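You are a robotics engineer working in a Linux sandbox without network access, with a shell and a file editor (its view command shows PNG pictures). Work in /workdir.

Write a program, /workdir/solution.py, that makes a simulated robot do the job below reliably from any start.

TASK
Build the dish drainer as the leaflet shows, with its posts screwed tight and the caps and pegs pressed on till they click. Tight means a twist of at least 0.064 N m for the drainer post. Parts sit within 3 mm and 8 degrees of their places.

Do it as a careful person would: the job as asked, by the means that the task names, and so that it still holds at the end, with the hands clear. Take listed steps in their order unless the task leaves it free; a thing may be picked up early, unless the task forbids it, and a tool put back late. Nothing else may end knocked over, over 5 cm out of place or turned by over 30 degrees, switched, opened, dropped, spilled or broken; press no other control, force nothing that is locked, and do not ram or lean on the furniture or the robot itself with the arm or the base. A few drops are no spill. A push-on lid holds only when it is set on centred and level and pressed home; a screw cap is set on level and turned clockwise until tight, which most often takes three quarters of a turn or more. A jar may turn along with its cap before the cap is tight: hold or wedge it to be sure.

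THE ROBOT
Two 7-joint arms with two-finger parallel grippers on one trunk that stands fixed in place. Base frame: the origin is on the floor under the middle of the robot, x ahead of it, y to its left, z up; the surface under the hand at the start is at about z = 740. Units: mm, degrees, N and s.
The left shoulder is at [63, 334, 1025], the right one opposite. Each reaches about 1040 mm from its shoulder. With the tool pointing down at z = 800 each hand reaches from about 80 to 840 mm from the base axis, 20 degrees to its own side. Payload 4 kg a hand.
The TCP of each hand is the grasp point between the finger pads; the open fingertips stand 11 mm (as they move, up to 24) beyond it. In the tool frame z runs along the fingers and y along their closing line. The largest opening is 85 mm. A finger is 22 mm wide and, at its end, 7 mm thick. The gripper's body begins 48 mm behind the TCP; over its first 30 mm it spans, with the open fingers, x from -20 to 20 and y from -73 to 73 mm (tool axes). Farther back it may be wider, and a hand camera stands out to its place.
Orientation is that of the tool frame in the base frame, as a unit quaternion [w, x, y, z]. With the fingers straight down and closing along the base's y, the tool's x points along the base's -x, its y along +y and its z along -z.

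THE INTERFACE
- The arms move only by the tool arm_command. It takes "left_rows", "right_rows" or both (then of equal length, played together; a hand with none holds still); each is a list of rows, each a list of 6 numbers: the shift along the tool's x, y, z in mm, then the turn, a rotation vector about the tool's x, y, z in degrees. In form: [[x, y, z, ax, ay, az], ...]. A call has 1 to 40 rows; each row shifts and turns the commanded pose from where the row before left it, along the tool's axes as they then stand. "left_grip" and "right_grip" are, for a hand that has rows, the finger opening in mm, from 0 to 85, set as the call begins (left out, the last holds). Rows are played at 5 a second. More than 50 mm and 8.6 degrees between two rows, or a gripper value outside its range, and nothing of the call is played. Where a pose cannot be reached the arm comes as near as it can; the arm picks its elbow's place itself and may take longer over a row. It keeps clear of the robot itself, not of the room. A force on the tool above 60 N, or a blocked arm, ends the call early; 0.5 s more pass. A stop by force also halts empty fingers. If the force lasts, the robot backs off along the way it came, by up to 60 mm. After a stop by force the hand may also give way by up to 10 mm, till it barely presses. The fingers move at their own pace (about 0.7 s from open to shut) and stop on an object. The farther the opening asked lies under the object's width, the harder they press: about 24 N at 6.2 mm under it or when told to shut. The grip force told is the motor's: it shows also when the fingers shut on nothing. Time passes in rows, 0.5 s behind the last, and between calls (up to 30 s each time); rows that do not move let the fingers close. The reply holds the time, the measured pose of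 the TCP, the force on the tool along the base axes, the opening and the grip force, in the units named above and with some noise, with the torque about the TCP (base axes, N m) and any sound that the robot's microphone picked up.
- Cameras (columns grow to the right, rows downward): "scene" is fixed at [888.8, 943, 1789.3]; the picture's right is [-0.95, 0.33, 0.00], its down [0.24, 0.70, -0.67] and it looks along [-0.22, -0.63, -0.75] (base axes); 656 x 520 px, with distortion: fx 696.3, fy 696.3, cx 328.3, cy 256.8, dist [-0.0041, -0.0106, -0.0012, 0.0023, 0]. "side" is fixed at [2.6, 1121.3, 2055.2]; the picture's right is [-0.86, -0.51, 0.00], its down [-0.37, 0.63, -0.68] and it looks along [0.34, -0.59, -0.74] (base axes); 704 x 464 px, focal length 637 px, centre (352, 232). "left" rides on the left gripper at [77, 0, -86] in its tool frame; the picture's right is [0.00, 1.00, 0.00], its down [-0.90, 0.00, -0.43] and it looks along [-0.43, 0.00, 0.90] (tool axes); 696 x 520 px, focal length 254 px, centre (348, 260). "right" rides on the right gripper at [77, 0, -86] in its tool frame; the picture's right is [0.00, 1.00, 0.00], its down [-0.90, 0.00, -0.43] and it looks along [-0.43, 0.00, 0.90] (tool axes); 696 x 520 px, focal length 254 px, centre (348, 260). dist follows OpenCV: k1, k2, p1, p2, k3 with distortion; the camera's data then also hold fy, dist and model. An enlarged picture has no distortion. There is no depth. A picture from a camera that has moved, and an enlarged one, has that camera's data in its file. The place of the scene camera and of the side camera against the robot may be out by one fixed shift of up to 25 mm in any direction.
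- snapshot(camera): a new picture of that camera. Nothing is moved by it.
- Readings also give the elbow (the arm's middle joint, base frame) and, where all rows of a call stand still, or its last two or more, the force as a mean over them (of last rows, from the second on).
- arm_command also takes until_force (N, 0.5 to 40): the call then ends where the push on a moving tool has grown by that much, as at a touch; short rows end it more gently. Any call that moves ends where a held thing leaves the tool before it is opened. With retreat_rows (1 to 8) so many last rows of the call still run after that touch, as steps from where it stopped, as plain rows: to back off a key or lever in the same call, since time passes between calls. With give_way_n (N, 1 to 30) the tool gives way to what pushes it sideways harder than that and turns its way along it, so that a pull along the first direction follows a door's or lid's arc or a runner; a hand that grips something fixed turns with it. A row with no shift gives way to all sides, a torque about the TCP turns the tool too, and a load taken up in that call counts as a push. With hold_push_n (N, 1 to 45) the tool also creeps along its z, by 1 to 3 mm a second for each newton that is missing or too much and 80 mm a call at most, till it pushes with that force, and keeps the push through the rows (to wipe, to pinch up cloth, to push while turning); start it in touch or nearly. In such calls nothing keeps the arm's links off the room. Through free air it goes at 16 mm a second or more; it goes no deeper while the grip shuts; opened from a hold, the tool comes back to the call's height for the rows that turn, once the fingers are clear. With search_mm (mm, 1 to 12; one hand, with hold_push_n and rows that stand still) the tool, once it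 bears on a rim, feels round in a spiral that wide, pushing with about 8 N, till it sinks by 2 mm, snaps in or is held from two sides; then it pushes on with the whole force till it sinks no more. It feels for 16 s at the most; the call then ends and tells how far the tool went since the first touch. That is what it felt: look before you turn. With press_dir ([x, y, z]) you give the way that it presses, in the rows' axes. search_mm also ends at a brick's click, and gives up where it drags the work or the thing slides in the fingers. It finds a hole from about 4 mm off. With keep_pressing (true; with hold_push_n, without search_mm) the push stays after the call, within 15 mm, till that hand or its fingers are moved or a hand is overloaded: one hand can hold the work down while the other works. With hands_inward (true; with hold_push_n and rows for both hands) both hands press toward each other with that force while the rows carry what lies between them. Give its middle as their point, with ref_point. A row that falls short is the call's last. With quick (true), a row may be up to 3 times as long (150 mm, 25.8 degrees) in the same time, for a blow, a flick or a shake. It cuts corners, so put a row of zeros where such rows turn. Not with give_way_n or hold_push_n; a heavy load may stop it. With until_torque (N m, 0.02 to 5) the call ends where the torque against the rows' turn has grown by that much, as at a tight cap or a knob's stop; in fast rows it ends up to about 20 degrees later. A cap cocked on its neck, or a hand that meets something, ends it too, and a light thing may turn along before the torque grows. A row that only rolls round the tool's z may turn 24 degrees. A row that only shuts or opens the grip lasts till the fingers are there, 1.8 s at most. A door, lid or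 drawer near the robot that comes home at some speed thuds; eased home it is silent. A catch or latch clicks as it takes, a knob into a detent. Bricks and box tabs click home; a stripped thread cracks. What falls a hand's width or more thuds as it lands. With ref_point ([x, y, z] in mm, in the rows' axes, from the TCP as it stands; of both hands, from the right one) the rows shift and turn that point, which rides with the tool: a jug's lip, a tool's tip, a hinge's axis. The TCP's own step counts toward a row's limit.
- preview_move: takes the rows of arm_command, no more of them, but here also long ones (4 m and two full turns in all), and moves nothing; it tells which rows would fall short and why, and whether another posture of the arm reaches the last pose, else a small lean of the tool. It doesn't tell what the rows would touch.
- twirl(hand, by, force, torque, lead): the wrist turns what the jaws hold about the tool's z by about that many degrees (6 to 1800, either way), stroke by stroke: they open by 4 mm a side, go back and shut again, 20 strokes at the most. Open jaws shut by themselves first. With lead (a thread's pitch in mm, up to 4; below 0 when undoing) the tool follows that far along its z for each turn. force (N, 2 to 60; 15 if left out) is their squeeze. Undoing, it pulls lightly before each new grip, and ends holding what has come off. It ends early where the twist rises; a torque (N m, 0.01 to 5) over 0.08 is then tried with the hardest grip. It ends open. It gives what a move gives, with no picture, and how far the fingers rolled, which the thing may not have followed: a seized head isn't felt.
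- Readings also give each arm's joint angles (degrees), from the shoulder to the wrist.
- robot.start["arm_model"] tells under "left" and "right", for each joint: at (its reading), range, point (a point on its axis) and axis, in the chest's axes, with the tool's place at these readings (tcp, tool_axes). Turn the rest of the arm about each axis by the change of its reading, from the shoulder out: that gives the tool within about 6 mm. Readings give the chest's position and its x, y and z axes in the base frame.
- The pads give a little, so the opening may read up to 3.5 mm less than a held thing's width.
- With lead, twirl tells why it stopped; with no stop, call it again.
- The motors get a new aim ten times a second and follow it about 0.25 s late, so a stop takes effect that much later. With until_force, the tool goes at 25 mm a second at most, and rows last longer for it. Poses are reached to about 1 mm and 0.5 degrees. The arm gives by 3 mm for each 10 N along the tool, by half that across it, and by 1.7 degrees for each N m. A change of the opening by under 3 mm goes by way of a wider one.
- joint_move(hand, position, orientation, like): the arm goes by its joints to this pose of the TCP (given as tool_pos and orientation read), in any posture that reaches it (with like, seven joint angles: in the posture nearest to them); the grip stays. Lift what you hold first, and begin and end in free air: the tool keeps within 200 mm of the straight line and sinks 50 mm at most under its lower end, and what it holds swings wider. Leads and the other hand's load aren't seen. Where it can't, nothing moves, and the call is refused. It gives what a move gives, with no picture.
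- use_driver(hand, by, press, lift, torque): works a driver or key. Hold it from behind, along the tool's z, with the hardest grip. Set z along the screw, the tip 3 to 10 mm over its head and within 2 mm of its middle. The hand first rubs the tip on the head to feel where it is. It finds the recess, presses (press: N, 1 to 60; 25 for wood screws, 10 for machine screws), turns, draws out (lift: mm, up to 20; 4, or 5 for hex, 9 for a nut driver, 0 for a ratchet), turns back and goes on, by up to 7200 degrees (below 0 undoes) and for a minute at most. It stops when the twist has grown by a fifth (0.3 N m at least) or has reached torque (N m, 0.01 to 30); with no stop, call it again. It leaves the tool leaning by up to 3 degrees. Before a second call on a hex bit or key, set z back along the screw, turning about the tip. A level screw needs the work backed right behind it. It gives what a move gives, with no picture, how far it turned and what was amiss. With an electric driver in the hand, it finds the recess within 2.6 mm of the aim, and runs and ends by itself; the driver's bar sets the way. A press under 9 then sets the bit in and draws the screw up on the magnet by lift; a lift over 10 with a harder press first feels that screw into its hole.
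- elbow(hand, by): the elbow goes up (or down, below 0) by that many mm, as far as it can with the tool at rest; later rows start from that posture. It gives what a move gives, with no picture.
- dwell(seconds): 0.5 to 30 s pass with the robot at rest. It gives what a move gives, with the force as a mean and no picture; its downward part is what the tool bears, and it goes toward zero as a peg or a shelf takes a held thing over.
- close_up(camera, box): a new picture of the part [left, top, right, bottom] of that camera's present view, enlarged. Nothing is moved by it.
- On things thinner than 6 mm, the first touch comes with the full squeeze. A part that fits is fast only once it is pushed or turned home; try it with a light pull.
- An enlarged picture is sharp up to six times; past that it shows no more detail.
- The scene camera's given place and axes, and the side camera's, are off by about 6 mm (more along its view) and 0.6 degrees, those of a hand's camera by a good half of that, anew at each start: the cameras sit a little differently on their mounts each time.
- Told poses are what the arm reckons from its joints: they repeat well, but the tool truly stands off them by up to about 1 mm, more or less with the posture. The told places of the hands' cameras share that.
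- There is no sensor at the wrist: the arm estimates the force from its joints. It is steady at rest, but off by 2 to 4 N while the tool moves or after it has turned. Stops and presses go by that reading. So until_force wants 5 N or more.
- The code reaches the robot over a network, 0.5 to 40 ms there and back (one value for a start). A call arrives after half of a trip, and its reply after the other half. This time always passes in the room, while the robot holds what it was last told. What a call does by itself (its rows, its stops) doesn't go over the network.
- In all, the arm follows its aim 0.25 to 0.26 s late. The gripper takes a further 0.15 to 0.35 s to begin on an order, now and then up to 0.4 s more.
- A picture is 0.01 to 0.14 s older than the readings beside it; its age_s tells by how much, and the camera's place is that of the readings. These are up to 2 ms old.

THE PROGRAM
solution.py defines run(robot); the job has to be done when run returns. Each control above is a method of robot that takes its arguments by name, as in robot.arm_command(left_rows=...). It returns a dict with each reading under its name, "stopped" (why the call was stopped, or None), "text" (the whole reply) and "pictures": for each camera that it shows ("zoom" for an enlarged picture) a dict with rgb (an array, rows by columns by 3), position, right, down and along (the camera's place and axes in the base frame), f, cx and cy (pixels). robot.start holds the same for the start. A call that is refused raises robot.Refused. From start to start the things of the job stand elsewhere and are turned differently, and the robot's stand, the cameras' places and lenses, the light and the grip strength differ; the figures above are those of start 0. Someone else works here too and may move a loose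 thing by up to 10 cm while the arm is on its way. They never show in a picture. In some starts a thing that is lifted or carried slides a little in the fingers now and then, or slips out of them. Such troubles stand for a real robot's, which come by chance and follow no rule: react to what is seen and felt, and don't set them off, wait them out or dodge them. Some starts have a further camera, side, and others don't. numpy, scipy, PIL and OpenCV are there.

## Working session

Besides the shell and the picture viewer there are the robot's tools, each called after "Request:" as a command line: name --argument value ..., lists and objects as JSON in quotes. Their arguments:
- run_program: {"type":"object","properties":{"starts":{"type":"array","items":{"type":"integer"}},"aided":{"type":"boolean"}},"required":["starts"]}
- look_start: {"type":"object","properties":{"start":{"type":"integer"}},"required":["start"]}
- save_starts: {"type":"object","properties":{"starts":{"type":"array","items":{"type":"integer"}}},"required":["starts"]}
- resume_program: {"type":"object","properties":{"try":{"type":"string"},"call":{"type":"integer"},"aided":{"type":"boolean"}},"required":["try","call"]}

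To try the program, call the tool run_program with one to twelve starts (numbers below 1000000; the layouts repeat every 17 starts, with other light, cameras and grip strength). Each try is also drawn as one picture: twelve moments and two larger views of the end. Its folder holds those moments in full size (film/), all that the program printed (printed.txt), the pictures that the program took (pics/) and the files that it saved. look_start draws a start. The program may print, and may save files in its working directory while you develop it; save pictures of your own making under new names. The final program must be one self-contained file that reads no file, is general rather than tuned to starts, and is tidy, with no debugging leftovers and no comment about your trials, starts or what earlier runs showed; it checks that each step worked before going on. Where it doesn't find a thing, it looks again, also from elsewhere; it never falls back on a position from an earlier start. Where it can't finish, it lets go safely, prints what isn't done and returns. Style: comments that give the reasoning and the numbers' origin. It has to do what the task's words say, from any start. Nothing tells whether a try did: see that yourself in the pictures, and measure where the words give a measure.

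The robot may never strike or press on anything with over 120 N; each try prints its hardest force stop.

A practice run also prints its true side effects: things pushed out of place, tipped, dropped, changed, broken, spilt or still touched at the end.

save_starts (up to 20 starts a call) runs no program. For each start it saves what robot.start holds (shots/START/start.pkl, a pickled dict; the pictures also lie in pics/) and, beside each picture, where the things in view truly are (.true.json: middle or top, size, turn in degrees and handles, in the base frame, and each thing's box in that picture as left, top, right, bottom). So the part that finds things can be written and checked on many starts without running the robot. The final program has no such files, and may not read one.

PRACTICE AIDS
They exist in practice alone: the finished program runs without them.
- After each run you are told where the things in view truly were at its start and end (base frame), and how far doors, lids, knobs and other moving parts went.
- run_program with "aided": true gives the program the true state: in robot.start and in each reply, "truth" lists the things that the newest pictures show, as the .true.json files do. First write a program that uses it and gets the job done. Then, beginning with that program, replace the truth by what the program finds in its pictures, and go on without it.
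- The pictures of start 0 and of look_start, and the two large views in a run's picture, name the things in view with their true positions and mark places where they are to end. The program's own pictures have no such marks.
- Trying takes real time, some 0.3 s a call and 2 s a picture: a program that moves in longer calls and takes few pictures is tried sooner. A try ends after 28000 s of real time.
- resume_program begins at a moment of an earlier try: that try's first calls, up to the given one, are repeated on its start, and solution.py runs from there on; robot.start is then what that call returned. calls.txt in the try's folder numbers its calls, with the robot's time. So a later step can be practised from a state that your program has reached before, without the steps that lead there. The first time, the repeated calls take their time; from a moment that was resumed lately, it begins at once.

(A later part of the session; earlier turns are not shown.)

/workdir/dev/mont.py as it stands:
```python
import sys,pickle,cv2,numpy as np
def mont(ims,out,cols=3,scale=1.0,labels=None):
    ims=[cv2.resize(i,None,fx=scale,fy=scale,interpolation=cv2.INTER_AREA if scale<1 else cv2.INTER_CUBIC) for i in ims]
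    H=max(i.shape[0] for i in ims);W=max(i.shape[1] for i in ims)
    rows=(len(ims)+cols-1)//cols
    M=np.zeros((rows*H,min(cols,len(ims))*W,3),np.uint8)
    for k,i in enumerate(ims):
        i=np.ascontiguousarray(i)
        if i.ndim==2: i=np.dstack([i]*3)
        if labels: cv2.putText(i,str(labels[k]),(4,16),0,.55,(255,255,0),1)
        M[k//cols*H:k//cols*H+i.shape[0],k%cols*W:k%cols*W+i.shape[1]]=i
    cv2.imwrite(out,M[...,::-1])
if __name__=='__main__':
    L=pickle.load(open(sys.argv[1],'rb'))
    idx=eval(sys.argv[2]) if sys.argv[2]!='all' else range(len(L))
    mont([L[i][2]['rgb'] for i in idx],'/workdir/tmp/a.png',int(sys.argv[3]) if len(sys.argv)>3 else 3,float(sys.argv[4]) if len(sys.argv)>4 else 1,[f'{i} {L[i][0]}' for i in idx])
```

```bash
cd /workdir && cat dev/hooks.py dev/lib.py dev/lg.py build.sh dev/t18.py
```

```text
# ======== DEV HOOKS
import pickle, os, time, sys, json, traceback, inspect
np.set_printoptions(precision=1, suppress=True, linewidth=200)
CFG = json.load(open('/workdir/dev/cfg.json'))
class D: n=0; t=0; pic=0; job=None; fit=0; views=[]; quiet=0; t0=time.time()
LOG=open('log.txt','w',buffering=1)
def log(*a): print('%4d %6.1f'%(D.n,D.t),*a,file=LOG)
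_print=print
def print(*a,**k):
    if a[0] not in('IN','SEATED','PRESSED'): _print(*a,**k)
    if 'file' not in k: log('PRINT',*a)
def ps(T): return '%s %s'%(T[:3,3],turn_of(T))
def tl(T):
    t,y=tilt_and_yaw(T);return '%s y%.0f t%s'%(T[:3,3],y,t[:2].round())
class Rob:
    def __init__(s,r): s.r=r;s.start=r.start;s.Refused=r.Refused
    def __getattr__(s,name):
        def f(**k):
            r=getattr(s.r,name)(**k);D.n+=1
            if 't' in r and 'left_tool_pos' in r:
                D.t=r['t'];h=k.get('hand') or ('left' if 'left_rows' in k else 'right')
                ex=[l for l in r['text'].split('\n') if not l.startswith(('left_','right_','chest','t:')) and 'joints allow' not in l]
                w,x,y,z=r[h+'_orientation'];T=pose(r[h+'_tool_pos'],Rotation.from_quat([x,y,z,w]).as_rotvec(degrees=True))
                st=[fr.function for fr in inspect.stack(0)[2:7] if fr.function not in('call','play','follow')][:2]
                log(h[0],'/'.join(st),len(k.get(h+'_rows',[])) or name,{a:b for a,b in k.items() if a in('hold_push_n','search_mm',h+'_grip')} or '',tl(T),'F',r[h+'_contact_force'],'w',r[h+'_gripper_width'],r[h+'_finger_force'],'j7 %.0f ey %.0f'%(r[h+'_joint angles'][6],r[h+'_elbow'][1]),'!! '+' | '.join(ex) if ex else '')
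            return r
        return f
_look=Arms.look
def look(s,hand,points=None):
    v=_look(s,hand,points);v.n=D.n;v.hand=hand
    os.makedirs('v',exist_ok=True)
    sm=v.smooth;v.smooth=None;pickle.dump(v.__dict__|{'lens':v.lens.__dict__},open('v/%04d.pkl'%D.n,'wb'));v.smooth=sm
    log('look',hand,'f%.0f'%v.focal);return v
Arms.look=look
SH={s.name:s for s in (BASE,HOOP,POST,CAP,PEG,CUP,SHELF,LEAFLET)}
_fit=fit
def fit(shape,guess,views,spread,axes=None,known=()):
    f=_fit(shape,guess,views,spread,axes,known);who=inspect.stack(0)[1].function
    if who not in('find','find_empty_base','<listcomp>'):
        D.fit+=1;d=shape.centre(f.pose)-shape.centre(guess);r=turn_of(f.pose@inverse(guess))
        if axes is not None: d,r=d@axes[:3,:3],r@axes[:3,:3]
        log('  fit#%d'%D.fit,who,shape.name,[v.n for v in views],'a%.2f n%d'%(f.agreement,f.count),'c',shape.centre(f.pose),'lean %.1f'%lean_of(f.pose),'d',d,r)
        os.makedirs('f',exist_ok=True)
        pickle.dump(dict(shape=shape.name,marks=shape.marks if shape.name not in SH else None,guess=guess,views=[(v.n,v.told,v.hand_pieces[8:],v.lens.error) for v in views],spread=spread,axes=axes,known=[k.astype(np.float32) for k in known],pose=f.pose),open('f/%04d.pkl'%D.fit,'wb'))
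    return f
_pm=plan_move
def plan_move(shape,start,goals,terrain,tools,seated):
    t=time.time();m=_pm(shape,start,goals,terrain,tools,seated)
    log('plan',shape.name,seated,'%.1fs'%(time.time()-t),m and (m.hand,round(m.cost,1),tl(m.pick),ps(m.grip.tool)));return m
def state(j):
    b=j.bench
    return dict(n=D.n,table=b.table,ground=b.ground,base=b.base,leaflet=b.leaflet,loose=[(p.shape.name,p.pose) for p in b.loose],fitted=[(s.name,T) for s,T in b.fitted],lenses={h:l.__dict__ for h,l in j.arms.lenses.items()})
def restore(j,S):
    b=j.bench;b.table,b.ground,b.base,b.leaflet=S['table'],S['ground'],S['base'],S['leaflet'];D.n=S['n']
    b.loose=[Part(SH[n],T) for n,T in S['loose']];b.fitted=[(SH[n],T) for n,T in S['fitted']]
    for h in HANDS: j.arms.lenses[h].__dict__.update(S['lenses'][h])
_install=Job.install
class Stop(BaseException): pass
def install(s,step,seat):
    import gzip
    pickle.dump(state(s),gzip.open('state%04d.gz'%D.n,'wb'))
    log('==== install',step.shape.name,len(s.bench.fitted),'real %.0f'%(time.time()-D.t0))
    if not s.bench.fitted: log('parts',*['\n      %s %s lean %.0f'%(p.shape.name,p.centre,lean_of(p.pose)) for p in s.bench.loose],'\n base',ps(s.bench.base),'leaflet',ps(s.bench.leaflet),[ps(l.error) for l in s.arms.lenses.values()])
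    if len(s.bench.fitted)>=CFG.get('stop',99): raise Stop
    return _install(s,step,seat)
Job.install=install
_init=Job.__init__
def init(s,robot):
    _init(s,Rob(robot));D.job=s
    if CFG.get('resume'):
        import gzip
        restore(s,pickle.load(gzip.open(CFG['resume'])))
Job.__init__=init
_run=run
def run(robot):
    try: _run(robot)
    except Stop: pass
    except Exception: _print(traceback.format_exc()[-900:]);log(traceback.format_exc())
    print('end t %.0f real %.0f calls %d'%(D.t,time.time()-D.t0,D.n))
import pickle,json,time,sys,glob,gzip,os
for f in sorted(glob.glob('/workdir/src/[a-f]_*.py')): exec(compile(open(f).read(),f,'exec'))
sys.path.insert(0,'/workdir/dev')
from mont import mont
np.set_printoptions(precision=2,suppress=True,linewidth=170)
SH={s.name:s for s in (BASE,HOOP,POST,CAP,PEG,CUP,SHELF,LEAFLET)}
def rdir(run): return glob.glob(f'/workdir/runs/{run}*')[0]
def getv(run,n):
    d=pickle.load(open(f'{rdir(run)}/v/{n:04d}.pkl','rb'));v=View.__new__(View);v.__dict__=d
    l=Lens();l.__dict__=d['lens'];v.lens=l;v.smooth=np.dstack(v.layers()[:2]);return v
def getf(run,k):
    F=pickle.load(open(f'{rdir(run)}/f/{k:04d}.pkl','rb'));V=[]
    for n,told,extra,err in F['views']:
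        v=getv(run,n);v.told=told;v.hand_pieces=v.hand_pieces[:len(v.hand_pieces)]+list(extra);v.lens.error=err;V.append(v)
    F['views']=V;F['shape']=SH.get(F['shape']) or Shape('x','dark',[TRAY],marks=F['marks']);F['known']=[k.astype(float) for k in F['known']];return F
def draw(view,items,known=(),mask=True):
    im=view.rgb.copy()
    if mask:
        for c in cv2.findContours(view.fingers,cv2.RETR_LIST,cv2.CHAIN_APPROX_NONE)[0]: cv2.drawContours(im,[c],-1,(0,120,255),1)
    for shape,T in items:
        line=outline(shape,T,view,known)
        if len(line.points)<2: continue
        e,ok=find_edges(view,line,T,1.2)
        for u,k in zip(view.project(moved(T,line.points)),ok): cv2.circle(im,tuple(int(round(v)) for v in u),1,(0,255,0) if k else (255,255,0),-1)
    return im
def truth(s):
    D={}
    for f in glob.glob(f'/workdir/shots/{s%17}/pics/*.true.json'):
        for t in json.load(open(f))['things']: D[(t['name'],tuple(t['centre']))]=t
    return list(D.values())
def getbench(run,n=None):
    f=sorted(glob.glob(rdir(run)+'/state*.gz'))[0] if n is None else f'{rdir(run)}/state{n:04d}.gz'
    S=pickle.load(gzip.open(f));b=Bench(None);b.table,b.ground,b.base,b.leaflet=S['table'],S['ground'],S['base'],S['leaflet']
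    b.loose=[Part(SH[n],T) for n,T in S['loose']];b.fitted=[(SH[n],T) for n,T in S['fitted']];b.S=S;return b
def survey_views(run):
    b=getbench(run);V=[]
    for f in sorted(glob.glob(rdir(run)+'/v/*.pkl')):
        n=int(os.path.basename(f)[:4])
        if n>b.S['n']: break
        v=getv(run,n);v.lens.__dict__.update(b.S['lenses'][v.hand]);V.append(v)
    return b,V
RUNS14=['014_start17','014_start20','014_start24','014_start33']
# lg.py RUN from to [a]  compact log
import sys,re,glob
run=glob.glob('/workdir/runs/'+sys.argv[1]+'*')[0];a,b=int(sys.argv[2]),int(sys.argv[3]);allm=len(sys.argv)>4
out=[];last=None
for l in open(run+'/log.txt'):
    l=l.rstrip();m=re.match(r'\s*(\d+)\s+([\d.]+) (.*)',l)
    if not m: continue
    n=int(m[1])
    if not a<=n<=b: continue
    r=m[3]
    if r.startswith('look'): continue
    if not allm and re.search(r'travel|mind_elbow|settle/',r) and '!!' not in r: continue
    r=re.sub(r'; the commanded pose.*?(got|one)','',r);r=r.replace('the force on the tool changed by as much as was asked','TOUCH').replace('np.float64','')
    r=re.sub(r' j7 \S+ ey \S+','',r) if not allm else r
    r=re.sub(r'stopped in row (\d+) \(\w+ hand\)',r'stop\1',r);r=re.sub(r'\[ +','[',r);r=re.sub(r' +',' ',r)
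    f=re.match(r' ?fit#(\d+) (\S+) (\S+) (\[.*?\]) a([\d.]+)',r)
    if f:
        key=(f[2],f[3],f[4])
        if last and last[0]==key:
            if float(f[5])>last[1]: out[-1]='%d %s (+)'%(n,r);last=(key,float(f[5]))
            continue
        last=(key,float(f[5]))
        if f[2]=='base_in' and float(f[5])>.7 and not allm: last=None;continue
    else: last=None
    out.append('%d %s'%(n,r))
print('\n'.join(x[:230] for x in out))
#!/bin/bash
# ./build.sh            final program
# ./build.sh '{"stop":3}'   dev build with that config
cd /workdir; cat src/[a-f]_*.py > solution.py
if [ -n "$1" ]; then echo "$1" > dev/cfg.json; cat dev/hooks.py >> solution.py; fi
python3 -m py_compile solution.py && rm -rf __pycache__
exec(open('/workdir/dev/lib.py').read())
import re
LEGS=[turned((2.85,16),(2.85,34))+(x,0,0) for x in (-45,45)]
def marker(n,legs):
    fitted=[(st.shape,x) for st in STEPS for x in st.seats][:n]
    marks=BASE.marks[2*min(n,5):];scr=[]
    for sh,T in fitted:
        scr+=sh.pieces(T)
        if sh is POST: marks=marks+[('dark',moved(T,POST_BODY))]
        elif legs: marks=marks+[('dark',moved(T,p)) for p in LEGS]
    return Shape('d','dark',[TRAY],marks=marks,screens=scr)
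tot={}
for run in RUNS14:
    L=open(rdir(run)+'/log.txt').read().split('\n');n=0;pairs={};stud={}
    for l in L:
        m=re.search(r'==== install (\w+) (\d+)',l)
        if m: n=int(m[2])
        m=re.match(r'\s*(\d+) .*fit#(\d+) base_in drainer \[(\d+)\]',l)
        if m: pairs.setdefault((int(m[1]),n),{}).setdefault(int(m[3]),int(m[2]))
    for (call,n),d in pairs.items():
        if len(d)<2: continue
        F=[getf(run,k) for k in d.values()];row=[]
        for mode in ('old','legs','nolegs'):
            res=[]
            for f in F:
                g=f['guess'].copy()
                if mode=='old': res.append(Fit(f['pose'],0,0));continue
                g=levelled(g);g[2,3]=740
                res.append(fit(marker(n,mode=='legs'),g,f['views'],(2,2,.4,.05,.05,.7),known=f['known']))
            P=[(138,88,26),(138,-88,26),(-100,0,26)]
            e=norm((moved(res[0].pose,P)-moved(res[1].pose,P))[:,:2]).max()
            tot.setdefault((run,mode),[]).append((e,res[0].agreement,res[1].agreement,res[0].count,res[1].count))
for k,v in tot.items():
    v=np.array(v);print(k,'diff med %.2f max %.2f'%(np.median(v[:,0]),v[:,0].max()),'agree min',v[:,1:3].min(0),'med',np.median(v[:,1:3],0),'count min',v[:,3:].min(0).round())
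```

```bash
cd /workdir && python3 dev/lg.py 014_start20 518 640 | cut -c1-210 | head -90; grep -c . runs/014_start20/log.txt; tail -5 runs/014_start20/printed.txt
```

```text
518  fit#115 install shelf [517, 518] a0.97 n506 c [422.8 -142.3 879.3] lean 0.0 d [0.7 0. 1.7] [-0. -0. -0.]
518 PRINT SEATED shelf 0.97 [0.7 1.7 0. ]
518 ==== install cap 10 real 1893
524  fit#116 examine cap [521, 524] a0.95 n70 c [492.2 210.2 757.5] lean 0.9 d [-0.6 1. -0.7] [0.3 -0.8 -0.4]
524 plan cap True 0.2s ('left', (2.0), '[492.2 210.2 774.8] y149 t[0. 0.]', '[-0. 0. 26.8] [0. 180. 0.]')
528  fit#130 take cap [528] a1.00 n50 c [492.2 210.2 758.9] lean 0.0 d [-0.1 0. -0. ] [-0. 0. 0.1]
529 l lower/take 7 [492.5 210.3 774. ] y149 t[-0. 0.] F [1.3, -1.8, 1.7] w 39.3 0.1
530 l set_fingers/take 1 {'left_grip': 0.0} [492.5 210.2 774. ] y149 t[-0. 0.] F [1.1, -0.9, 1.9] w 19.5 34.8
531 l take/install 5 [491.9 209.9 798.5] y149 t[-0. 0.] F [0.1, -0.1, 0.0] w 19.5 34.7
541  fit#134 look_at_held cap [540, 541] a0.57 n48 c [334.6 -190.7 920.7] lean 3.4 d [-0.2 -0.7 0.1] [0.2 -3.2 -0.1] (+)
547  fit#150 look_at_held cap [546, 547] a0.52 n44 c [336. -189.6 903.1] lean 3.2 d [-0.6 0. -8. ] [0.5 -8.9 0.1] (+)
551  fit#160 look_at_held cap [550, 551] a0.62 n52 c [337.2 -190.5 903.7] lean 2.6 d [0.5 -0.2 -0.2] [-0.6 -2.1 0.2] (+)
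553 l lower/insert 9 [335.9 -190.4 910. ] y120 t[-2. -1.] F [2.4, 1.4, 2.5] w 19.5 35.3 !! stop7: TOUCH
554 l press/insert 10 {'hold_push_n': 8, 'search_mm': 4} [334.9 -189.8 898.3] y120 t[-2. -1.] F [-1.4, 1.1, 3.3] w 19.5 34.7 !! the left tool went since the first touch: [-0.7, 0.5, -11.8] | heard: snap | stop1
555 l press/insert 10 {'hold_push_n': 30} [335.4 -190.5 896. ] y120 t[-3. -1.] F [-3.6, 7.6, 29.9] w 19.5 34.8
558  fit#181 look_at_held cap [557, 558] a0.43 n32 c [334.9 -188. 882.1] lean 28.9 d [-1.3 0. -0.7] [-0.5 0.5 -0.2] (+)
558 PRINT Setback: the cap is not seen in the fingers.
559 l travel/move 1 [335. -190.2 913.4] y120 t[-2. -1.] F [1.2, 1.8, 2.4] w 19.5 34.2 !! heard: pop
562 l lower/put_down 9 [253.6 0.1 765.6] y106 t[-2. -0.] F [0.1, -2.7, 0.7] w 19.5 35.0
563 l set_fingers/let_go 1 {'left_grip': 33.0} [253.7 0. 765.6] y106 t[-2. -0.] F [0.3, -2.9, 0.1] w 33.3 0.0
564 l put_down/recover 4 [252.9 0.5 806.4] y106 t[-2. -0.] F [-1.5, -2.7, 2.3] w 33.7 0.0
564 ==== install cap 10 real 2045
571  fit#183 examine cap [568, 571] a1.00 n70 c [254.1 0.8 749.7] lean 0.7 d [-0.4 0.8 -0.9] [0.4 -0.5 0.4]
571 plan cap True 0.1s ('left', (1.3), '[254.1 0.8 766.8] y107 t[0. 0.]', '[-0. 0. 26.8] [0. 180. 0.]')
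575  fit#197 take cap [575] a1.00 n49 c [253.9 0.9 750.9] lean 0.0 d [-0.2 0.1 -0. ] [0. -0. -0.]
576 l lower/take 7 [254. 0.6 767.1] y107 t[0. 0.] F [-0.1, 0.1, 1.8] w 39.3 0.0
577 l set_fingers/take 1 {'left_grip': 0.0} [254. 0.6 767. ] y107 t[0. 0.] F [0.5, 0.9, 1.5] w 19.5 34.5
578 l take/install 5 [254. 0.9 791.6] y107 t[0. 0.] F [0.3, 0.2, 0.5] w 19.5 34.9
586  fit#202 look_at_held cap [585, 586] a0.56 n47 c [336.8 -189.7 922. ] lean 0.7 d [-0.3 -0.7 -7.9] [-0.1 -0.8 0.5] (+)
588 l lower/insert 9 [333.9 -189.6 910.4] y105 t[-1. -0.] F [-0.8, 1.8, -0.1] w 19.5 34.7 !! stop7: TOUCH
589 l press/insert 10 {'hold_push_n': 8, 'search_mm': 4} [333.4 -188.9 898.9] y105 t[-1. 0.] F [-1.5, -1.0, -1.0] w 19.5 34.7 !! the left tool went since the first touch: [-0.5, 0.7, -11.7] | heard: snap | stop
590 l press/insert 10 {'hold_push_n': 30} [333.7 -189.6 895.7] y105 t[-1. -0.] F [-6.5, 8.0, 30.1] w 19.1 34.6
593  fit#221 look_at_held cap [592, 593] a0.36 n29 c [334.4 -189. 871.7] lean 36.8 d [-2.7 -0.2 0.1] [-5.1 6.4 0.8] (+)
593 PRINT Setback: the cap is not seen in the fingers.
594 l travel/move 1 [334.3 -189. 911.6] y105 t[-1. 0.] F [0.4, 1.9, -0.9] w 19.1 33.9 !! heard: pop
597 l lower/put_down 9 [254.1 -0.5 765.9] y106 t[-1. -1.] F [0.1, -0.1, 1.9] w 19.1 35.1
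598 l set_fingers/let_go 1 {'left_grip': 33.0} [254.1 -0.5 766. ] y106 t[-1. -1.] F [-0.4, -0.6, 1.6] w 33.3 0.1
599 l put_down/recover 4 [254.7 -0.8 806.5] y106 t[-2. -1.] F [-1.4, 0.3, 0.9] w 33.3 0.1
599 ==== install cap 10 real 2168
606  fit#224 examine cap [603, 606] a1.00 n71 c [255.2 -0.5 749.6] lean 1.8 d [0.4 -0.1 0. ] [-0.6 -1.3 -1. ]
606 plan cap True 0.1s ('left', (1.5), '[255.2 -0.5 766.8] y87 t[0. -0.]', '[-0. 0. 26.8] [0. 180. 0.]')
610  fit#238 take cap [610] a1.00 n49 c [255.2 -0.4 750.9] lean 0.0 d [-0.1 0.1 -0. ] [-0. -0. -0.]
611 l lower/take 7 [255.6 -1.1 766.1] y87 t[-0. -0.] F [-0.1, -0.9, -0.2] w 38.9 0.2
612 l set_fingers/take 1 {'left_grip': 0.0} [255.6 -1.2 766.2] y87 t[-0. -0.] F [0.5, -0.9, -1.1] w 19.1 34.7
613 l take/install 5 [255.3 -0.5 790.9] y87 t[-0. -0.] F [-0.8, -0.4, 0.4] w 19.1 34.7
621  fit#249 look_at_held cap [620, 621] a0.52 n45 c [335.3 -188.9 922.2] lean 2.5 d [-2.1 -0.7 -8.1] [-0.5 -27.6 -0.6] (+)
625 l lower/insert 9 [332.2 -190.3 908.9] y118 t[2. 1.] F [-0.3, 1.3, 1.3] w 19.1 34.8 !! stop7: TOUCH
626 l press/insert 10 {'hold_push_n': 8, 'search_mm': 4} [332. -189.6 897.9] y118 t[2. 1.] F [-0.8, 1.7, -1.6] w 19.1 35.1 !! the left tool went since the first touch: [-0.3, -0.1, -1.1] | heard: snap | stop10:
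627 l press/insert 10 {'hold_push_n': 30} [332.6 -190.5 895.6] y118 t[1. 0.] F [-5.2, 7.8, 28.7] w 18.5 35.0
630  fit#255 look_at_held cap [629, 630] a0.43 n36 c [332.2 -189.2 883.9] lean 9.1 d [0.1 0.5 -3.3] [-7.8 3.8 0.7] (+)
630 PRINT Setback: the cap is not seen in the fingers.
631 l travel/move 1 [333.4 -189.6 913.4] y118 t[2. 0.] F [0.2, 0.3, 0.8] w 18.5 34.7 !! heard: pop
634 l lower/put_down 9 [252.8 -1.5 765. ] y104 t[2. -0.] F [2.0, -0.3, -0.8] w 18.2 34.7
635 l set_fingers/let_go 1 {'left_grip': 33.0} [252.8 -1.6 765. ] y104 t[2. -0.] F [2.5, -0.1, -1.3] w 33.3 0.1
636 l put_down/recover 4 [253.2 -1.6 805.8] y104 t[2. -0.] F [1.4, 0.1, -2.1] w 33.3 0.1
636 ==== install cap 10 real 2293
1741
Setback: the cap is not seen in the fingers.
Setback: the cap is not seen in the fingers.
Setback: no peg was found.
Setback: the left hand does not reach its goal.
end t 1488 real 3608 calls 1105
```

```bash
cd /workdir && grep -h "heard" runs/014_*/log.txt | sed 's/.*!! //' | cut -c1-260 | sed 's/[-0-9.]\+/N/g' | sort | uniq -c | sort -rn | head -20; grep -h "twirl" runs/014_*/log.txt | sed 's/.*!! //' | sort | uniq -c | sort -rn | head -8; grep -h '!!' runs/014_*/log.txt | sed 's/.*!! //' | sed 's/[-0-9.]\+/N/g' | cut -c1-250 | sort | uniq -c | sort -rn | head -30
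```

```text
     10 heard: snap
      9 heard: pop
      6 the left tool went since the first touch: [N, N, N] | heard: snap | stopped in row N (left hand): it sank and bears again, or is held from two sides; the commanded pose is now the measured one
      1 the right tool went since the first touch: [N, N, N] | heard: snap | stopped in row N (right hand): it sank and bears again, or is held from two sides; the commanded pose is now the measured one
      1 heard: thud
     14 fingers rolled: 1.0 | strokes: 2 | stopped: the twist at the wrist rose to the torque asked for
      1 fingers rolled: 2.0 | strokes: 2 | stopped: the twist at the wrist rose to the torque asked for
     22 stopped in row N (left hand): the force on the tool changed by as much as was asked; the commanded pose now lies on the row's line, as far along as the tool got
     15 fingers rolled: N | strokes: N | stopped: the twist at the wrist rose to the torque asked for
     10 heard: snap
      9 heard: pop
      7 left hand out of reach, approached as far as the arm can: row N (row N: the arm would meet the other arm; short by N mm and N degrees)
      7 left hand out of reach, approached as far as the arm can: row N
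      6 the left tool went since the first touch: [N, N, N] | heard: snap | stopped in row N (left hand): it sank and bears again, or is held from two sides; the commanded pose is now the measured one
      6 stopped in row N (right hand): the force on the tool changed by as much as was asked; the commanded pose now lies on the row's line, as far along as the tool got
      3 the left tool went since the first touch: [N, N, N]
      3 right hand out of reach, approached as far as the arm can: row N
      2 the right tool went since the first touch: [N, N, N] | stopped in row N (right hand): it sank and bears again, or is held from two sides; the commanded pose is now the measured one
      2 the left tool went since the first touch: [N, N, N] | stopped in row N (left hand): it sank and bears again, or is held from two sides; the commanded pose is now the measured one
      1 the right tool went since the first touch: [N, N, N] | heard: snap | stopped in row N (right hand): it sank and bears again, or is held from two sides; the commanded pose is now the measured one
      1 stopped in row N (left hand): the held thing left the tool; the commanded pose is now the measured one
      1 heard: thud
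```

```bash
cd /workdir && python3 dev/lg.py 014_start20 636 1110 | grep -v "examine\|plan \|set_fingers/take\|take/install\|lower/take" | cut -c1-200 | tail -120
```

```text
683 l install/install 5 [332.3 -189.7 922.9] y119 t[3. 1.] F [1.7, 0.0, -0.6] w 33.3 0.1
689 l lower/press_home 9 [332.3 -188.3 916.9] y120 t[-0. -0.] F [-1.6, -2.2, 0.7] w 0.0 24.6
690 l press/press_home 10 {'hold_push_n': 42} [332.6 -188.4 916.5] y119 t[-1. -0.] F [-7.4, 7.4, 41.0] w 0.0 25.0
690 PRINT PRESSED -1.1513356047313437 0
691 l press_home/install 6 {'left_grip': 40.0} [333.7 -188.1 936.4] y119 t[1. 0.] F [0.4, -2.1, -0.3] w 39.9 0.0
694  fit#347 install cap [693, 694] a0.79 n53 c [332.4 -188.2 883.2] lean 0.7 d [-0.9 0. 0.1] [0.6 0.2 0.1]
694 PRINT SEATED cap 0.79 [0.9 0.1 0.6]
694 ==== install cap 11 real 2473
704  fit#362 take cap [704] a0.95 n54 c [361.2 357.9 758.8] lean 0.0 d [0.1 -0.2 -0.1] [0. 0. 0.]
715  fit#368 look_at_held cap [714, 715] a0.59 n51 c [508.6 -190.7 922.8] lean 2.2 d [-3. 0.2 0.4] [0.2 -10. 0. ] (+)
717 l lower/insert 9 [514.3 -173.9 915.1] y-106 t[-40. 11.] F [-0.9, -0.3, 0.3] w 18.5 34.5 !! stop8: TOUCH
718 l press/insert 10 {'hold_push_n': 8, 'search_mm': 4} [512.6 -173.8 904.1] y-106 t[-40. 11.] F [3.4, 0.6, 1.5] w 18.5 35.5 !! the left tool went since the first touch: [-1.6, 0.4, -11.2] | stop10: 
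719 l press/insert 10 {'hold_push_n': 30} [512.8 -174.1 896.9] y-107 t[-42. 11.] F [-5.9, 9.5, 30.3] w 18.5 35.1 !! heard: snap
722  fit#379 look_at_held cap [721, 722] a0.25 n21 c [508.8 -190.6 877.8] lean 10.6 d [0.9 0.2 -0.7] [0.2 -8.3 -0. ] (+)
722 PRINT Setback: the cap is not seen in the fingers.
723 l travel/move 2 [512.4 -175. 914.4] y-106 t[-40. 10.] F [0.4, -1.6, -1.2] w 18.5 35.1 !! heard: pop
726 l lower/put_down 9 [638. 161.4 770.1] y-90 t[-40. -0.] F [-0.4, 0.5, -1.6] w 18.5 35.2
727 l set_fingers/let_go 1 {'left_grip': 33.0} [637.9 161.4 770.1] y-90 t[-40. -0.] F [0.2, -0.3, -1.5] w 33.3 0.0
728 l put_down/recover 4 [638.5 161. 810.8] y-90 t[-40. -0.] F [0.1, -0.2, -0.6] w 33.3 0.0
728 ==== install cap 11 real 2610
739  fit#403 take cap [739] a1.00 n46 c [637.7 145.4 751.4] lean 3.5 d [0.3 0.5 -0.1] [0.2 0.1 0. ]
750  fit#413 look_at_held cap [749, 750] a0.63 n53 c [508.8 -189.4 921.6] lean 2.1 d [-3.8 -0.9 1.6] [-2. -29.7 -0. ] (+)
752 l lower/insert 9 [504.2 -191.7 902.1] y177 t[2. -10.] F [0.2, -0.6, 2.8] w 19.5 34.6
753 l press/insert 10 {'hold_push_n': 30} [504.9 -191.5 897.5] y177 t[1. -11.] F [-8.1, 7.4, 30.6] w 19.1 34.4 !! heard: snap
753 PRINT IN cap [0.7 -4.1 0.9] False 0
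754 l set_fingers/let_go 1 {'left_grip': 33.0} [504.8 -191.4 897.5] y177 t[1. -11.] F [-0.1, -2.1, 0.7] w 33.3 0.0
755 l install/install 5 [505.1 -192.1 921.3] y177 t[2. -10.] F [-0.3, -1.2, 0.6] w 33.3 0.1
764 r lower/press_home 9 [507.4 -190.7 917.4] y-136 t[0. -0.] F [1.2, 1.8, 3.4] w 0.0 24.6
765 r press/press_home 10 {'hold_push_n': 42} [507.9 -190.7 917. ] y-135 t[0. -1.] F [-7.5, 0.0, 40.8] w 0.0 24.7
765 PRINT PRESSED -0.960973443920011 0
766 r press_home/install 6 {'right_grip': 40.0} [506.8 -190.3 941. ] y-136 t[-0. 1.] F [0.8, 1.5, -0.7] w 39.9 0.1
769  fit#418 base_in shelf [769] a0.00 n0 c [419.8 -140.1 879.4] lean 0.0 d [0. 0. 0.] [0. 0. -0.]
769  fit#420 install cap [768, 769] a0.82 n36 c [506.1 -190.6 882.8] lean 1.0 d [-0.4 -0.5 -0.2] [-0.6 0.7 0.6]
769 PRINT SEATED cap 0.82 [0.8 -0.2 0.9]
769 ==== install cap 12 real 2733
785  fit#435 take cap [785] a1.00 n45 c [235.1 360. 750.9] lean 0.0 d [-0.6 -0.1 -0. ] [0. 0. 0.]
799  fit#439 look_at_held cap [798, 799] a0.67 n58 c [331. -88.4 921.8] lean 2.2 d [0.2 -0.4 -0.3] [-2.3 -0.7 -0.4] (+)
802 r lower/insert 9 [331.1 -93.4 901.7] y-121 t[10. -3.] F [-0.3, -2.3, 6.6] w 19.5 34.8
803 r press/insert 10 {'hold_push_n': 30} [330.6 -93.1 897.8] y-121 t[10. -4.] F [-5.1, -6.1, 30.6] w 19.5 34.6 !! heard: snap
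803 PRINT IN cap [0.6 -2.3 0.4] False 0
804 r set_fingers/let_go 1 {'right_grip': 33.0} [331. -93.1 899. ] y-121 t[10. -4.] F [0.5, -1.8, -1.1] w 33.7 0.0 !! heard: pop
805 r install/install 5 [331.5 -93.4 930. ] y-121 t[10. -3.] F [-0.6, -1.5, -1.3] w 33.7 0.1
810 r lower/press_home 9 [332.8 -90. 918.5] y-106 t[-0. -0.] F [-1.8, -0.9, 6.8] w 0.0 24.9
811 r press/press_home 10 {'hold_push_n': 42} [332.6 -90. 917. ] y-106 t[-0. -1.] F [-6.9, -7.3, 41.1] w 0.0 24.8 !! heard: snap
811 PRINT PRESSED -0.525641679747423 0
812 r press_home/install 6 {'right_grip': 40.0} [331.7 -90.6 944.4] y-106 t[0. 0.] F [-0.9, -0.9, -2.4] w 39.9 0.0
815  fit#451 install cap [814, 815] a0.86 n59 c [331.3 -90.8 882.5] lean 0.6 d [-0.5 -0.6 -0.3] [-0.4 0.4 -0.2]
815 PRINT SEATED cap 0.86 [0.9 -0.3 0.6]
815 ==== install cap 13 real 2863
825  fit#466 take cap [825] a1.00 n50 c [394.2 459.5 750.9] lean 0.0 d [-0.1 -0.2 -0. ] [-0. 0. 0.]
838  fit#473 look_at_held cap [837, 838] a0.65 n58 c [509.3 -92. 922.8] lean 2.0 d [-0.9 -0.5 -8. ] [1.1 -13.3 -0.7] (+)
840 l lower/insert 9 [508.6 -92.1 899. ] y104 t[-1. 1.] F [-1.4, 2.4, 4.4] w 19.1 34.7
841 l press/insert 10 {'hold_push_n': 30} [508.9 -92.6 896.2] y104 t[-2. 0.] F [-8.7, 5.4, 30.5] w 19.1 34.7 !! heard: snap
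841 PRINT IN cap [0.7 -1.8 0.7] False 0
842 l set_fingers/let_go 1 {'left_grip': 33.0} [509.4 -92.6 896.4] y104 t[-2. 0.] F [-0.7, 0.1, 0.8] w 33.3 0.1
843 l install/install 5 [508.9 -91.7 920.6] y104 t[-2. 1.] F [-1.2, 1.0, 0.6] w 33.3 0.1
850 l lower/press_home 9 [509. -92.1 917.2] y105 t[0. -0.] F [0.3, 0.2, 0.7] w 0.0 24.9
851 l press/press_home 10 {'hold_push_n': 42} [509.5 -92. 916.7] y105 t[-1. -1.] F [-11.9, 10.5, 42.1] w 0.0 25.2
851 PRINT PRESSED -1.2794354511213442 0
852 l press_home/install 6 {'left_grip': 40.0} [509.2 -92.3 932.9] y104 t[1. 1.] F [-0.8, -2.5, -1.4] w 39.9 0.0
855  fit#482 install cap [854, 855] a0.65 n46 c [509.5 -92.2 883. ] lean 0.1 d [0.4 -0.6 -0.6] [0. -0.1 -0. ]
855 PRINT SEATED cap 0.65 [0.8 -0.6 0.1]
855 ==== install peg 14 real 2979
864  fit#484 take peg [864] a0.98 n61 c [339.7 -567.7 775.4] lean 0.1 d [0.3 -0. 0. ] [-0. -0.1 -0. ]
878  fit#487 look_at_held peg [877, 878] a0.88 n41 c [358.5 -139.6 942.5] lean 0.4 d [0. 0.1 0. ] [-0. 0.1 0. ]
880 r lower/insert 7 [356. -139.8 933.2] y-136 t[0. -0.] F [0.9, -1.2, -2.6] w 12.5 35.2 !! stop7: TOUCH
881 r press/insert 10 {'hold_push_n': 30} [356.2 -139.6 928.6] y-135 t[0. -0.] F [-6.3, -4.2, 29.3] w 12.5 35.0 !! heard: snap
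881 PRINT IN peg [0.5 -0.3 0.4] False 0
882 r set_fingers/let_go 1 {'right_grip': 26.0} [356.8 -139.8 928. ] y-135 t[0. -0.] F [0.9, -0.3, 0.0] w 26.1 0.0
883 r install/install 5 [356.3 -139.8 960.3] y-135 t[-0. -0.] F [-0.7, -0.9, -0.9] w 26.1 0.1
888 r lower/press_home 9 [357. -138.7 967.9] y-135 t[0. -0.] F [1.5, 0.8, 1.1] w 0.0 25.4 !! stop9: TOUCH
889 r press/press_home 10 {'hold_push_n': 42} [360.1 -136.3 967.3] y-135 t[1. -1.] F [-2.3, -3.1, 41.4] w 0.0 24.9
889 PRINT PRESSED 0.881677425226485 0
890 r press_home/install 6 {'right_grip': 40.0} [353.9 -142. 991. ] y-135 t[-1. 1.] F [-0.5, 1.3, -1.0] w 39.9 0.1
893  fit#490 install peg [892, 893] a0.99 n99 c [354.6 -138.9 907.5] lean 2.8 d [-2.5 0.7 0.2] [-1.6 -2.3 -0. ]
893 PRINT SEATED peg 0.99 [1.2 0.2 2.8]
893 ==== install peg 15 real 3101
969 PRINT Setback: no peg was found.
969 ==== install peg 15 real 3258
973 l mind_elbow/travel elbow [430.5 475.2 1030.3] y90 t[0. 0.] F [-0.8, 0.2, -3.3] w 85.1 0.1 !! left hand out of reach, approached as far as the arm can: row 1
1006 l travel/move 3 [224.9 -368.9 876.5] y136 t[-7. -7.] F [1.0, 0.0, -1.1] w 32.3 0.1 !! left hand out of reach, approached as far as the arm can: row 1 (row 1: the arm would meet the other arm; sho
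1007  fit#496 take peg [1007] a0.92 n40 c [227.7 -370.6 775.4] lean 0.2 d [-0. -0.5 0. ] [-0.1 0.1 -0. ]
1014 l travel/move 3 [227.2 -369.7 836.7] y136 t[-7. -7.] F [0.7, -1.1, -1.3] w 12.5 34.6 !! left hand out of reach, approached as far as the arm can: row 1 (row 1: the arm would meet the other arm; s
1015 l travel/move 12 [227.2 -369.7 836.5] y136 t[-7. -7.] F [0.4, -1.4, 0.3] w 12.5 35.2 !! left hand out of reach, approached as far as the arm can: row 1 (row 1: the arm would meet the other arm; s
1016 l travel/move elbow [227.2 -369.7 836.5] y136 t[-7. -7.] F [0.8, -1.2, -0.2] w 12.5 34.9 !! left hand out of reach, approached as far as the arm can: row 1
1017 l travel/move 2 [227.2 -369.7 836.4] y136 t[-7. -7.] F [1.2, -1.1, -0.7] w 12.5 34.5 !! left hand out of reach, approached as far as the arm can: row 1 (row 1: the arm would meet the other arm; s
1018 l travel/move 12 [227.2 -369.7 836.4] y136 t[-7. -7.] F [1.2, -0.7, -0.3] w 12.5 35.0 !! left hand out of reach, approached as far as the arm can: row 1 (row 1: the arm would meet the other arm; 
1019 l travel/move elbow [227.2 -369.7 836.5] y136 t[-7. -7.] F [0.9, -0.2, -0.4] w 12.5 34.7 !! left hand out of reach, approached as far as the arm can: row 1
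1020 l travel/move 2 [227.2 -369.7 836.5] y136 t[-7. -7.] F [0.6, 0.0, 0.0] w 12.5 34.5 !! left hand out of reach, approached as far as the arm can: row 1 (row 1: the arm would meet the other arm; sho
1021 l travel/move 12 [227.2 -369.7 836.4] y136 t[-7. -7.] F [1.0, -0.2, -0.3] w 12.5 34.3 !! left hand out of reach, approached as far as the arm can: row 1 (row 1: the arm would meet the other arm; 
1022 l travel/move elbow [227.2 -369.7 836.4] y136 t[-7. -7.] F [0.9, -0.7, -0.1] w 12.5 35.2 !! left hand out of reach, approached as far as the arm can: row 1
1022 PRINT Setback: the left hand does not reach its goal.
1028 l lower/put_down 9 [251.8 -131.1 796.3] y-180 t[0. -10.] F [1.1, -0.4, 2.3] w 12.5 34.9
1029 l set_fingers/let_go 1 {'left_grip': 26.0} [251.5 -130.8 795.2] y-180 t[0. -10.] F [2.5, 0.1, -0.4] w 26.1 0.1
1030 l put_down/recover 4 [252.3 -130.8 836.2] y-180 t[0. -10.] F [1.8, -0.8, -0.5] w 26.1 0.1
1030 ==== install peg 15 real 3398
1040  fit#498 take peg [1040] a0.93 n50 c [252.3 -130.6 775.4] lean 0.1 d [-0.9 0.2 0. ] [-0.1 0. 0. ]
1051  fit#501 look_at_held peg [1050, 1051] a0.99 n37 c [483.3 -140.7 942.4] lean 0.3 d [0.3 -0.5 -0.3] [0.3 -0. 0. ]
1053 l lower/insert 7 [481.7 -142.8 932.8] y-151 t[5. -9.] F [0.6, 0.2, 0.3] w 12.5 34.8 !! stop7: TOUCH
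1054 l press/insert 10 {'hold_push_n': 30} [481.7 -143.1 927.7] y-151 t[5. -9.] F [-4.0, 8.0, 29.0] w 12.5 34.8 !! heard: snap
1054 PRINT IN peg [0.7 -0.2 0.4] False 0
1055 l set_fingers/let_go 1 {'left_grip': 26.0} [481.2 -142.8 927.8] y-151 t[5. -9.] F [-0.5, -0.1, -0.3] w 26.1 0.1
1056 l install/install 5 [481.6 -142.7 949.7] y-151 t[5. -9.] F [1.0, 0.9, -1.2] w 26.1 0.0
1063 l lower/press_home 9 [483.1 -141.9 967.8] y-150 t[0. -0.] F [-1.9, 3.0, 4.1] w 0.0 24.8
1064 l press/press_home 10 {'hold_push_n': 42} [484.9 -144.5 967.3] y-150 t[-1. -2.] F [-3.0, 4.0, 41.9] w 0.0 25.6
1064 PRINT PRESSED 0.6326281830772587 0
1065 l press_home/install 6 {'left_grip': 40.0} [481.5 -139.2 979.1] y-150 t[1. 1.] F [0.0, 1.8, 1.3] w 39.9 0.0
1068  fit#504 install peg [1067, 1068] a1.00 n91 c [483.8 -142.6 908.4] lean 2.4 d [1.5 -1.3 0.2] [2.2 0.9 -0.4]
1068 PRINT SEATED peg 1.0 [0.9 0.3 2.4]
1068 ==== install cup 16 real 3518
1077  fit#506 take cup [1077] a0.94 n91 c [543. -562.8 783. ] lean 0.0 d [0.5 -0.5 -0. ] [0. -0. 0.]
1093  fit#514 look_at_held cup [1092, 1093] a0.71 n142 c [419.3 -140.8 939.2] lean 0.6 d [6.8 -0. 2.7] [-0.2 12.3 0. ] (+)
1095 r lower/insert 28 [419.9 -139.4 898.8] y-136 t[0. 0.] F [0.3, -0.5, -1.2] w 53.1 34.8
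1096 r press/insert 10 {'hold_push_n': 5} [420.4 -139. 897. ] y-136 t[-0. -0.] F [-0.8, 0.6, 5.4] w 53.1 34.9
1096 PRINT IN cup [0.4 -2.2 0.3] False 0
1097 r set_fingers/let_go 1 {'right_grip': 68.0} [420.2 -139.1 897. ] y-136 t[-0. -0.] F [0.5, 0.8, -1.0] w 68.0 0.0
1098 r install/install 5 [420.6 -139.9 939.4] y-136 t[-0. 0.] F [0.2, 0.6, -2.3] w 68.0 0.1
1101  fit#522 install cup [1100, 1101] a0.62 n106 c [419.1 -140.6 852.4] lean 1.0 d [0.2 -0.9 -1.7] [-1. -0.2 -0.3]
1101 PRINT SEATED cup 0.62 [1.7 -1.7 1. ]
1105 PRINT end t 1488 real 3608 calls 1105
```

```bash
cd /workdir && for f in 16 17 19 20; do echo "--- t$f"; cat dev/t$f.py | cut -c1-260; done; cat dev/show.py
```

```text
--- t16
exec(open('/workdir/dev/lib.py').read())
b=getbench('014_start33',709)
for p in b.loose: print(p.shape.name,p.centre,lean_of(p.pose))
print(b.base[:3,3],yaw_of(b.base))
part=[p for p in b.loose if p.shape is CAP and norm(p.centre[:2]-(461,155))<5][0]
ter=b.terrain(part)
i,j=cell_of(part.centre);print(ter.heights[i-14:i+15:2,j-12:j+13].astype(int)-740)
starts=upright_frame(CAP,part.pose)@spin(ROUND)
for hand in HANDS:
  for g in GRIPS[CAP][0]:
    picks=starts@g.tool;lv=np.abs(picks[:,2,1])<.3
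    s=np.isfinite(strain(hand,picks))&lv
    if s.any():
        r=[ter.clearance(picks[s],gripper_points(27)[0]).max(),ter.clearance(picks[s],gripper_points(19)[0]).max(),(ter.clearance(picks[s],gripper_points(27)[1],8)-4).max()]
        if min(r)>-2 and hand=='left': print(hand,g.tool[:3,3],turn_of(g.tool),np.round(r,1))
--- t17
exec(open('/workdir/dev/lib.py').read())
holes=Shape('h','dark',[TRAY],marks=HOLE_MARKS)
R=[]
for run in RUNS14:
    b,V=survey_views(run)
    for v in V:
        f=fit(holes,b.base,[v],(.7,.7,.5,.05,.05,.15))
        if f.agreement<.85 or f.count<55: continue
        T=f.pose;eye=moved(inverse(T),[v.eye[:3,3]])[0]
        for ax,s in ((0,1),(0,-1),(1,1),(1,-1)):
            half=(160,110)[ax];t=np.linspace(-.8,.8,30)*(110,160)[ax]
            d=s*eye[ax]-half # >0: the camera is outside this side
            z=0 if d>0 else 19.5
            P=np.zeros((30,3));P[:,ax]=s*half;P[:,1-ax]=t;P[:,2]=z
            Q=P.copy();Q[:,ax]+=s
            uv=v.project(moved(T,P));uq=v.project(moved(T,Q));tan=uv[-1]-uv[0];tan/=norm(tan);nr=np.array([tan[1],-tan[0]])
            per=(uq-uv)@nr
            if per.mean()<0: nr=-nr;per=-per
            ok=((uv>6)&(uv<v.size-6)).all(1);ij=uv.astype(int);ok[ok]=v.fingers[ij[ok,1],ij[ok,0]]==0
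            if ok.sum()<8: continue
            line=Outline(P[ok],np.tile(nr,(ok.sum(),1)),np.full(ok.sum(),2))
            e,fd=find_edges(v,line,T,4)
            if fd.sum()<8: continue
            m=((e-uv[ok])@nr/per[ok])[fd]
            if m.std()>1.2: continue
            R.append((ax,np.degrees(np.arctan2(d,eye[2]-z)),np.median(m),v.focal))
R=np.array(R)
for ax in (0,1):
    for lo in range(-60,60,10):
        k=(R[:,0]==ax)&(R[:,1]>=lo)&(R[:,1]<lo+10)
        if k.any(): print(ax,lo,k.sum(),np.median(R[k,2]).round(2),R[k,2].std().round(2))
--- t19
exec(open('/workdir/dev/lib.py').read())
import re
old=View.layers
def new(self):
    rgb = cv2.GaussianBlur(self.rgb.astype(np.float32) / self.lens.white, (0, 0), 0.8)
    return np.maximum(rgb[...,0],rgb[...,1]), rgb[..., 0] - rgb[..., 1], rgb[..., 0] - rgb[..., 2]
for run in RUNS14:
    res={}
    for l in open(rdir(run)+'/log.txt'):
        m=re.search(r'fit#(\d+) (examine|take|look_at_held) (hoop|post|peg|shelf) ',l)
        if not m: continue
        o=[]
        for lay in (old,new):
            View.layers=lay;F=getf(run,int(m[1]));f=fit(F['shape'],F['guess'],F['views'],F['spread'],F['axes'],F['known']);o.append(f)
        g=[]
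        for v in F['views']:
            li,re_=v.sample(v.project(moved(f.pose,F['shape'].cores))[None]);g.append(np.median(-re_/(li+7)))
        res.setdefault((m[2],m[3]),[]).append((o[0].agreement,o[1].agreement,apart(o[0].pose,o[1].pose)[0],max(g)))
        if m[3]=='peg' and m[2]=='examine': print('  ',m[1],np.round(res[(m[2],m[3])][-1],2),np.round(g,2))
    print(run,' | '.join('%s %s min %s d%.1f g%.2f'%(k[0][:4],k[1],np.array(v)[:,:2].min(0),np.array(v)[:,2].max(),np.array(v)[:,3].max()) for k,v in res.items()))
--- t20
exec(open('/workdir/dev/lib.py').read())
b,V=survey_views('014_start20');V=[v for v in V if v.focal<260];print(len(V))
known=[p for q in b.loose if q.shape is not PEG for p in q.shape.pieces(q.pose)]+LEAFLET.pieces(b.leaflet)
T=pose((227.7,-370.4,740));ims=[];lab=[]
print('area',b.table[cell_of(T[:3,3])])
for v in V:
    uv=v.project(moved(T,PEG.cores))
    if ((uv>0)&(uv<v.size)).all():
        ij=uv.astype(int);print(v.n,v.share('dark')[ij[:,1],ij[:,0]],v.fingers[ij[:,1],ij[:,0]])
        c=np.clip(ij[0],60,v.size-60);ims.append(cv2.resize(draw(v,[])[c[1]-60:c[1]+60,c[0]-60:c[0]+60],None,fx=3,fy=3));lab.append(str(v.n))
mont(ims,'/workdir/tmp/a.png',4,1,lab)
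ev=Evidence(V,'dark',known)
for g in candidates(PEG,ev,PEG.rests[:1],(740,748),b.table,6):
    f=fit(PEG,g,V,(2,2,1.5,1.5,1.5,3),known=known);print(g[:3,3],f.agreement,f.count)
# show.py RUN item... ; item = fit number, or vN for a plain view
exec(open('/workdir/dev/lib.py').read())
ims=[];lab=[];run=sys.argv[1]
for a in sys.argv[2:]:
    if ':' in a: run,a=a.split(':')
    if a[0]=='v': ims.append(getv(run,int(a[1:])).rgb);lab.append(a)
    else:
        F=getf(run,int(a))
        for v in F['views']: ims.append(draw(v,[(F['shape'],F['pose'])],F['known']));lab.append(f'#{a} v{v.n}')
mont(ims,'/workdir/tmp/a.png',3 if len(ims)!=4 else 2,float(os.environ.get('S',.85)),lab)
```

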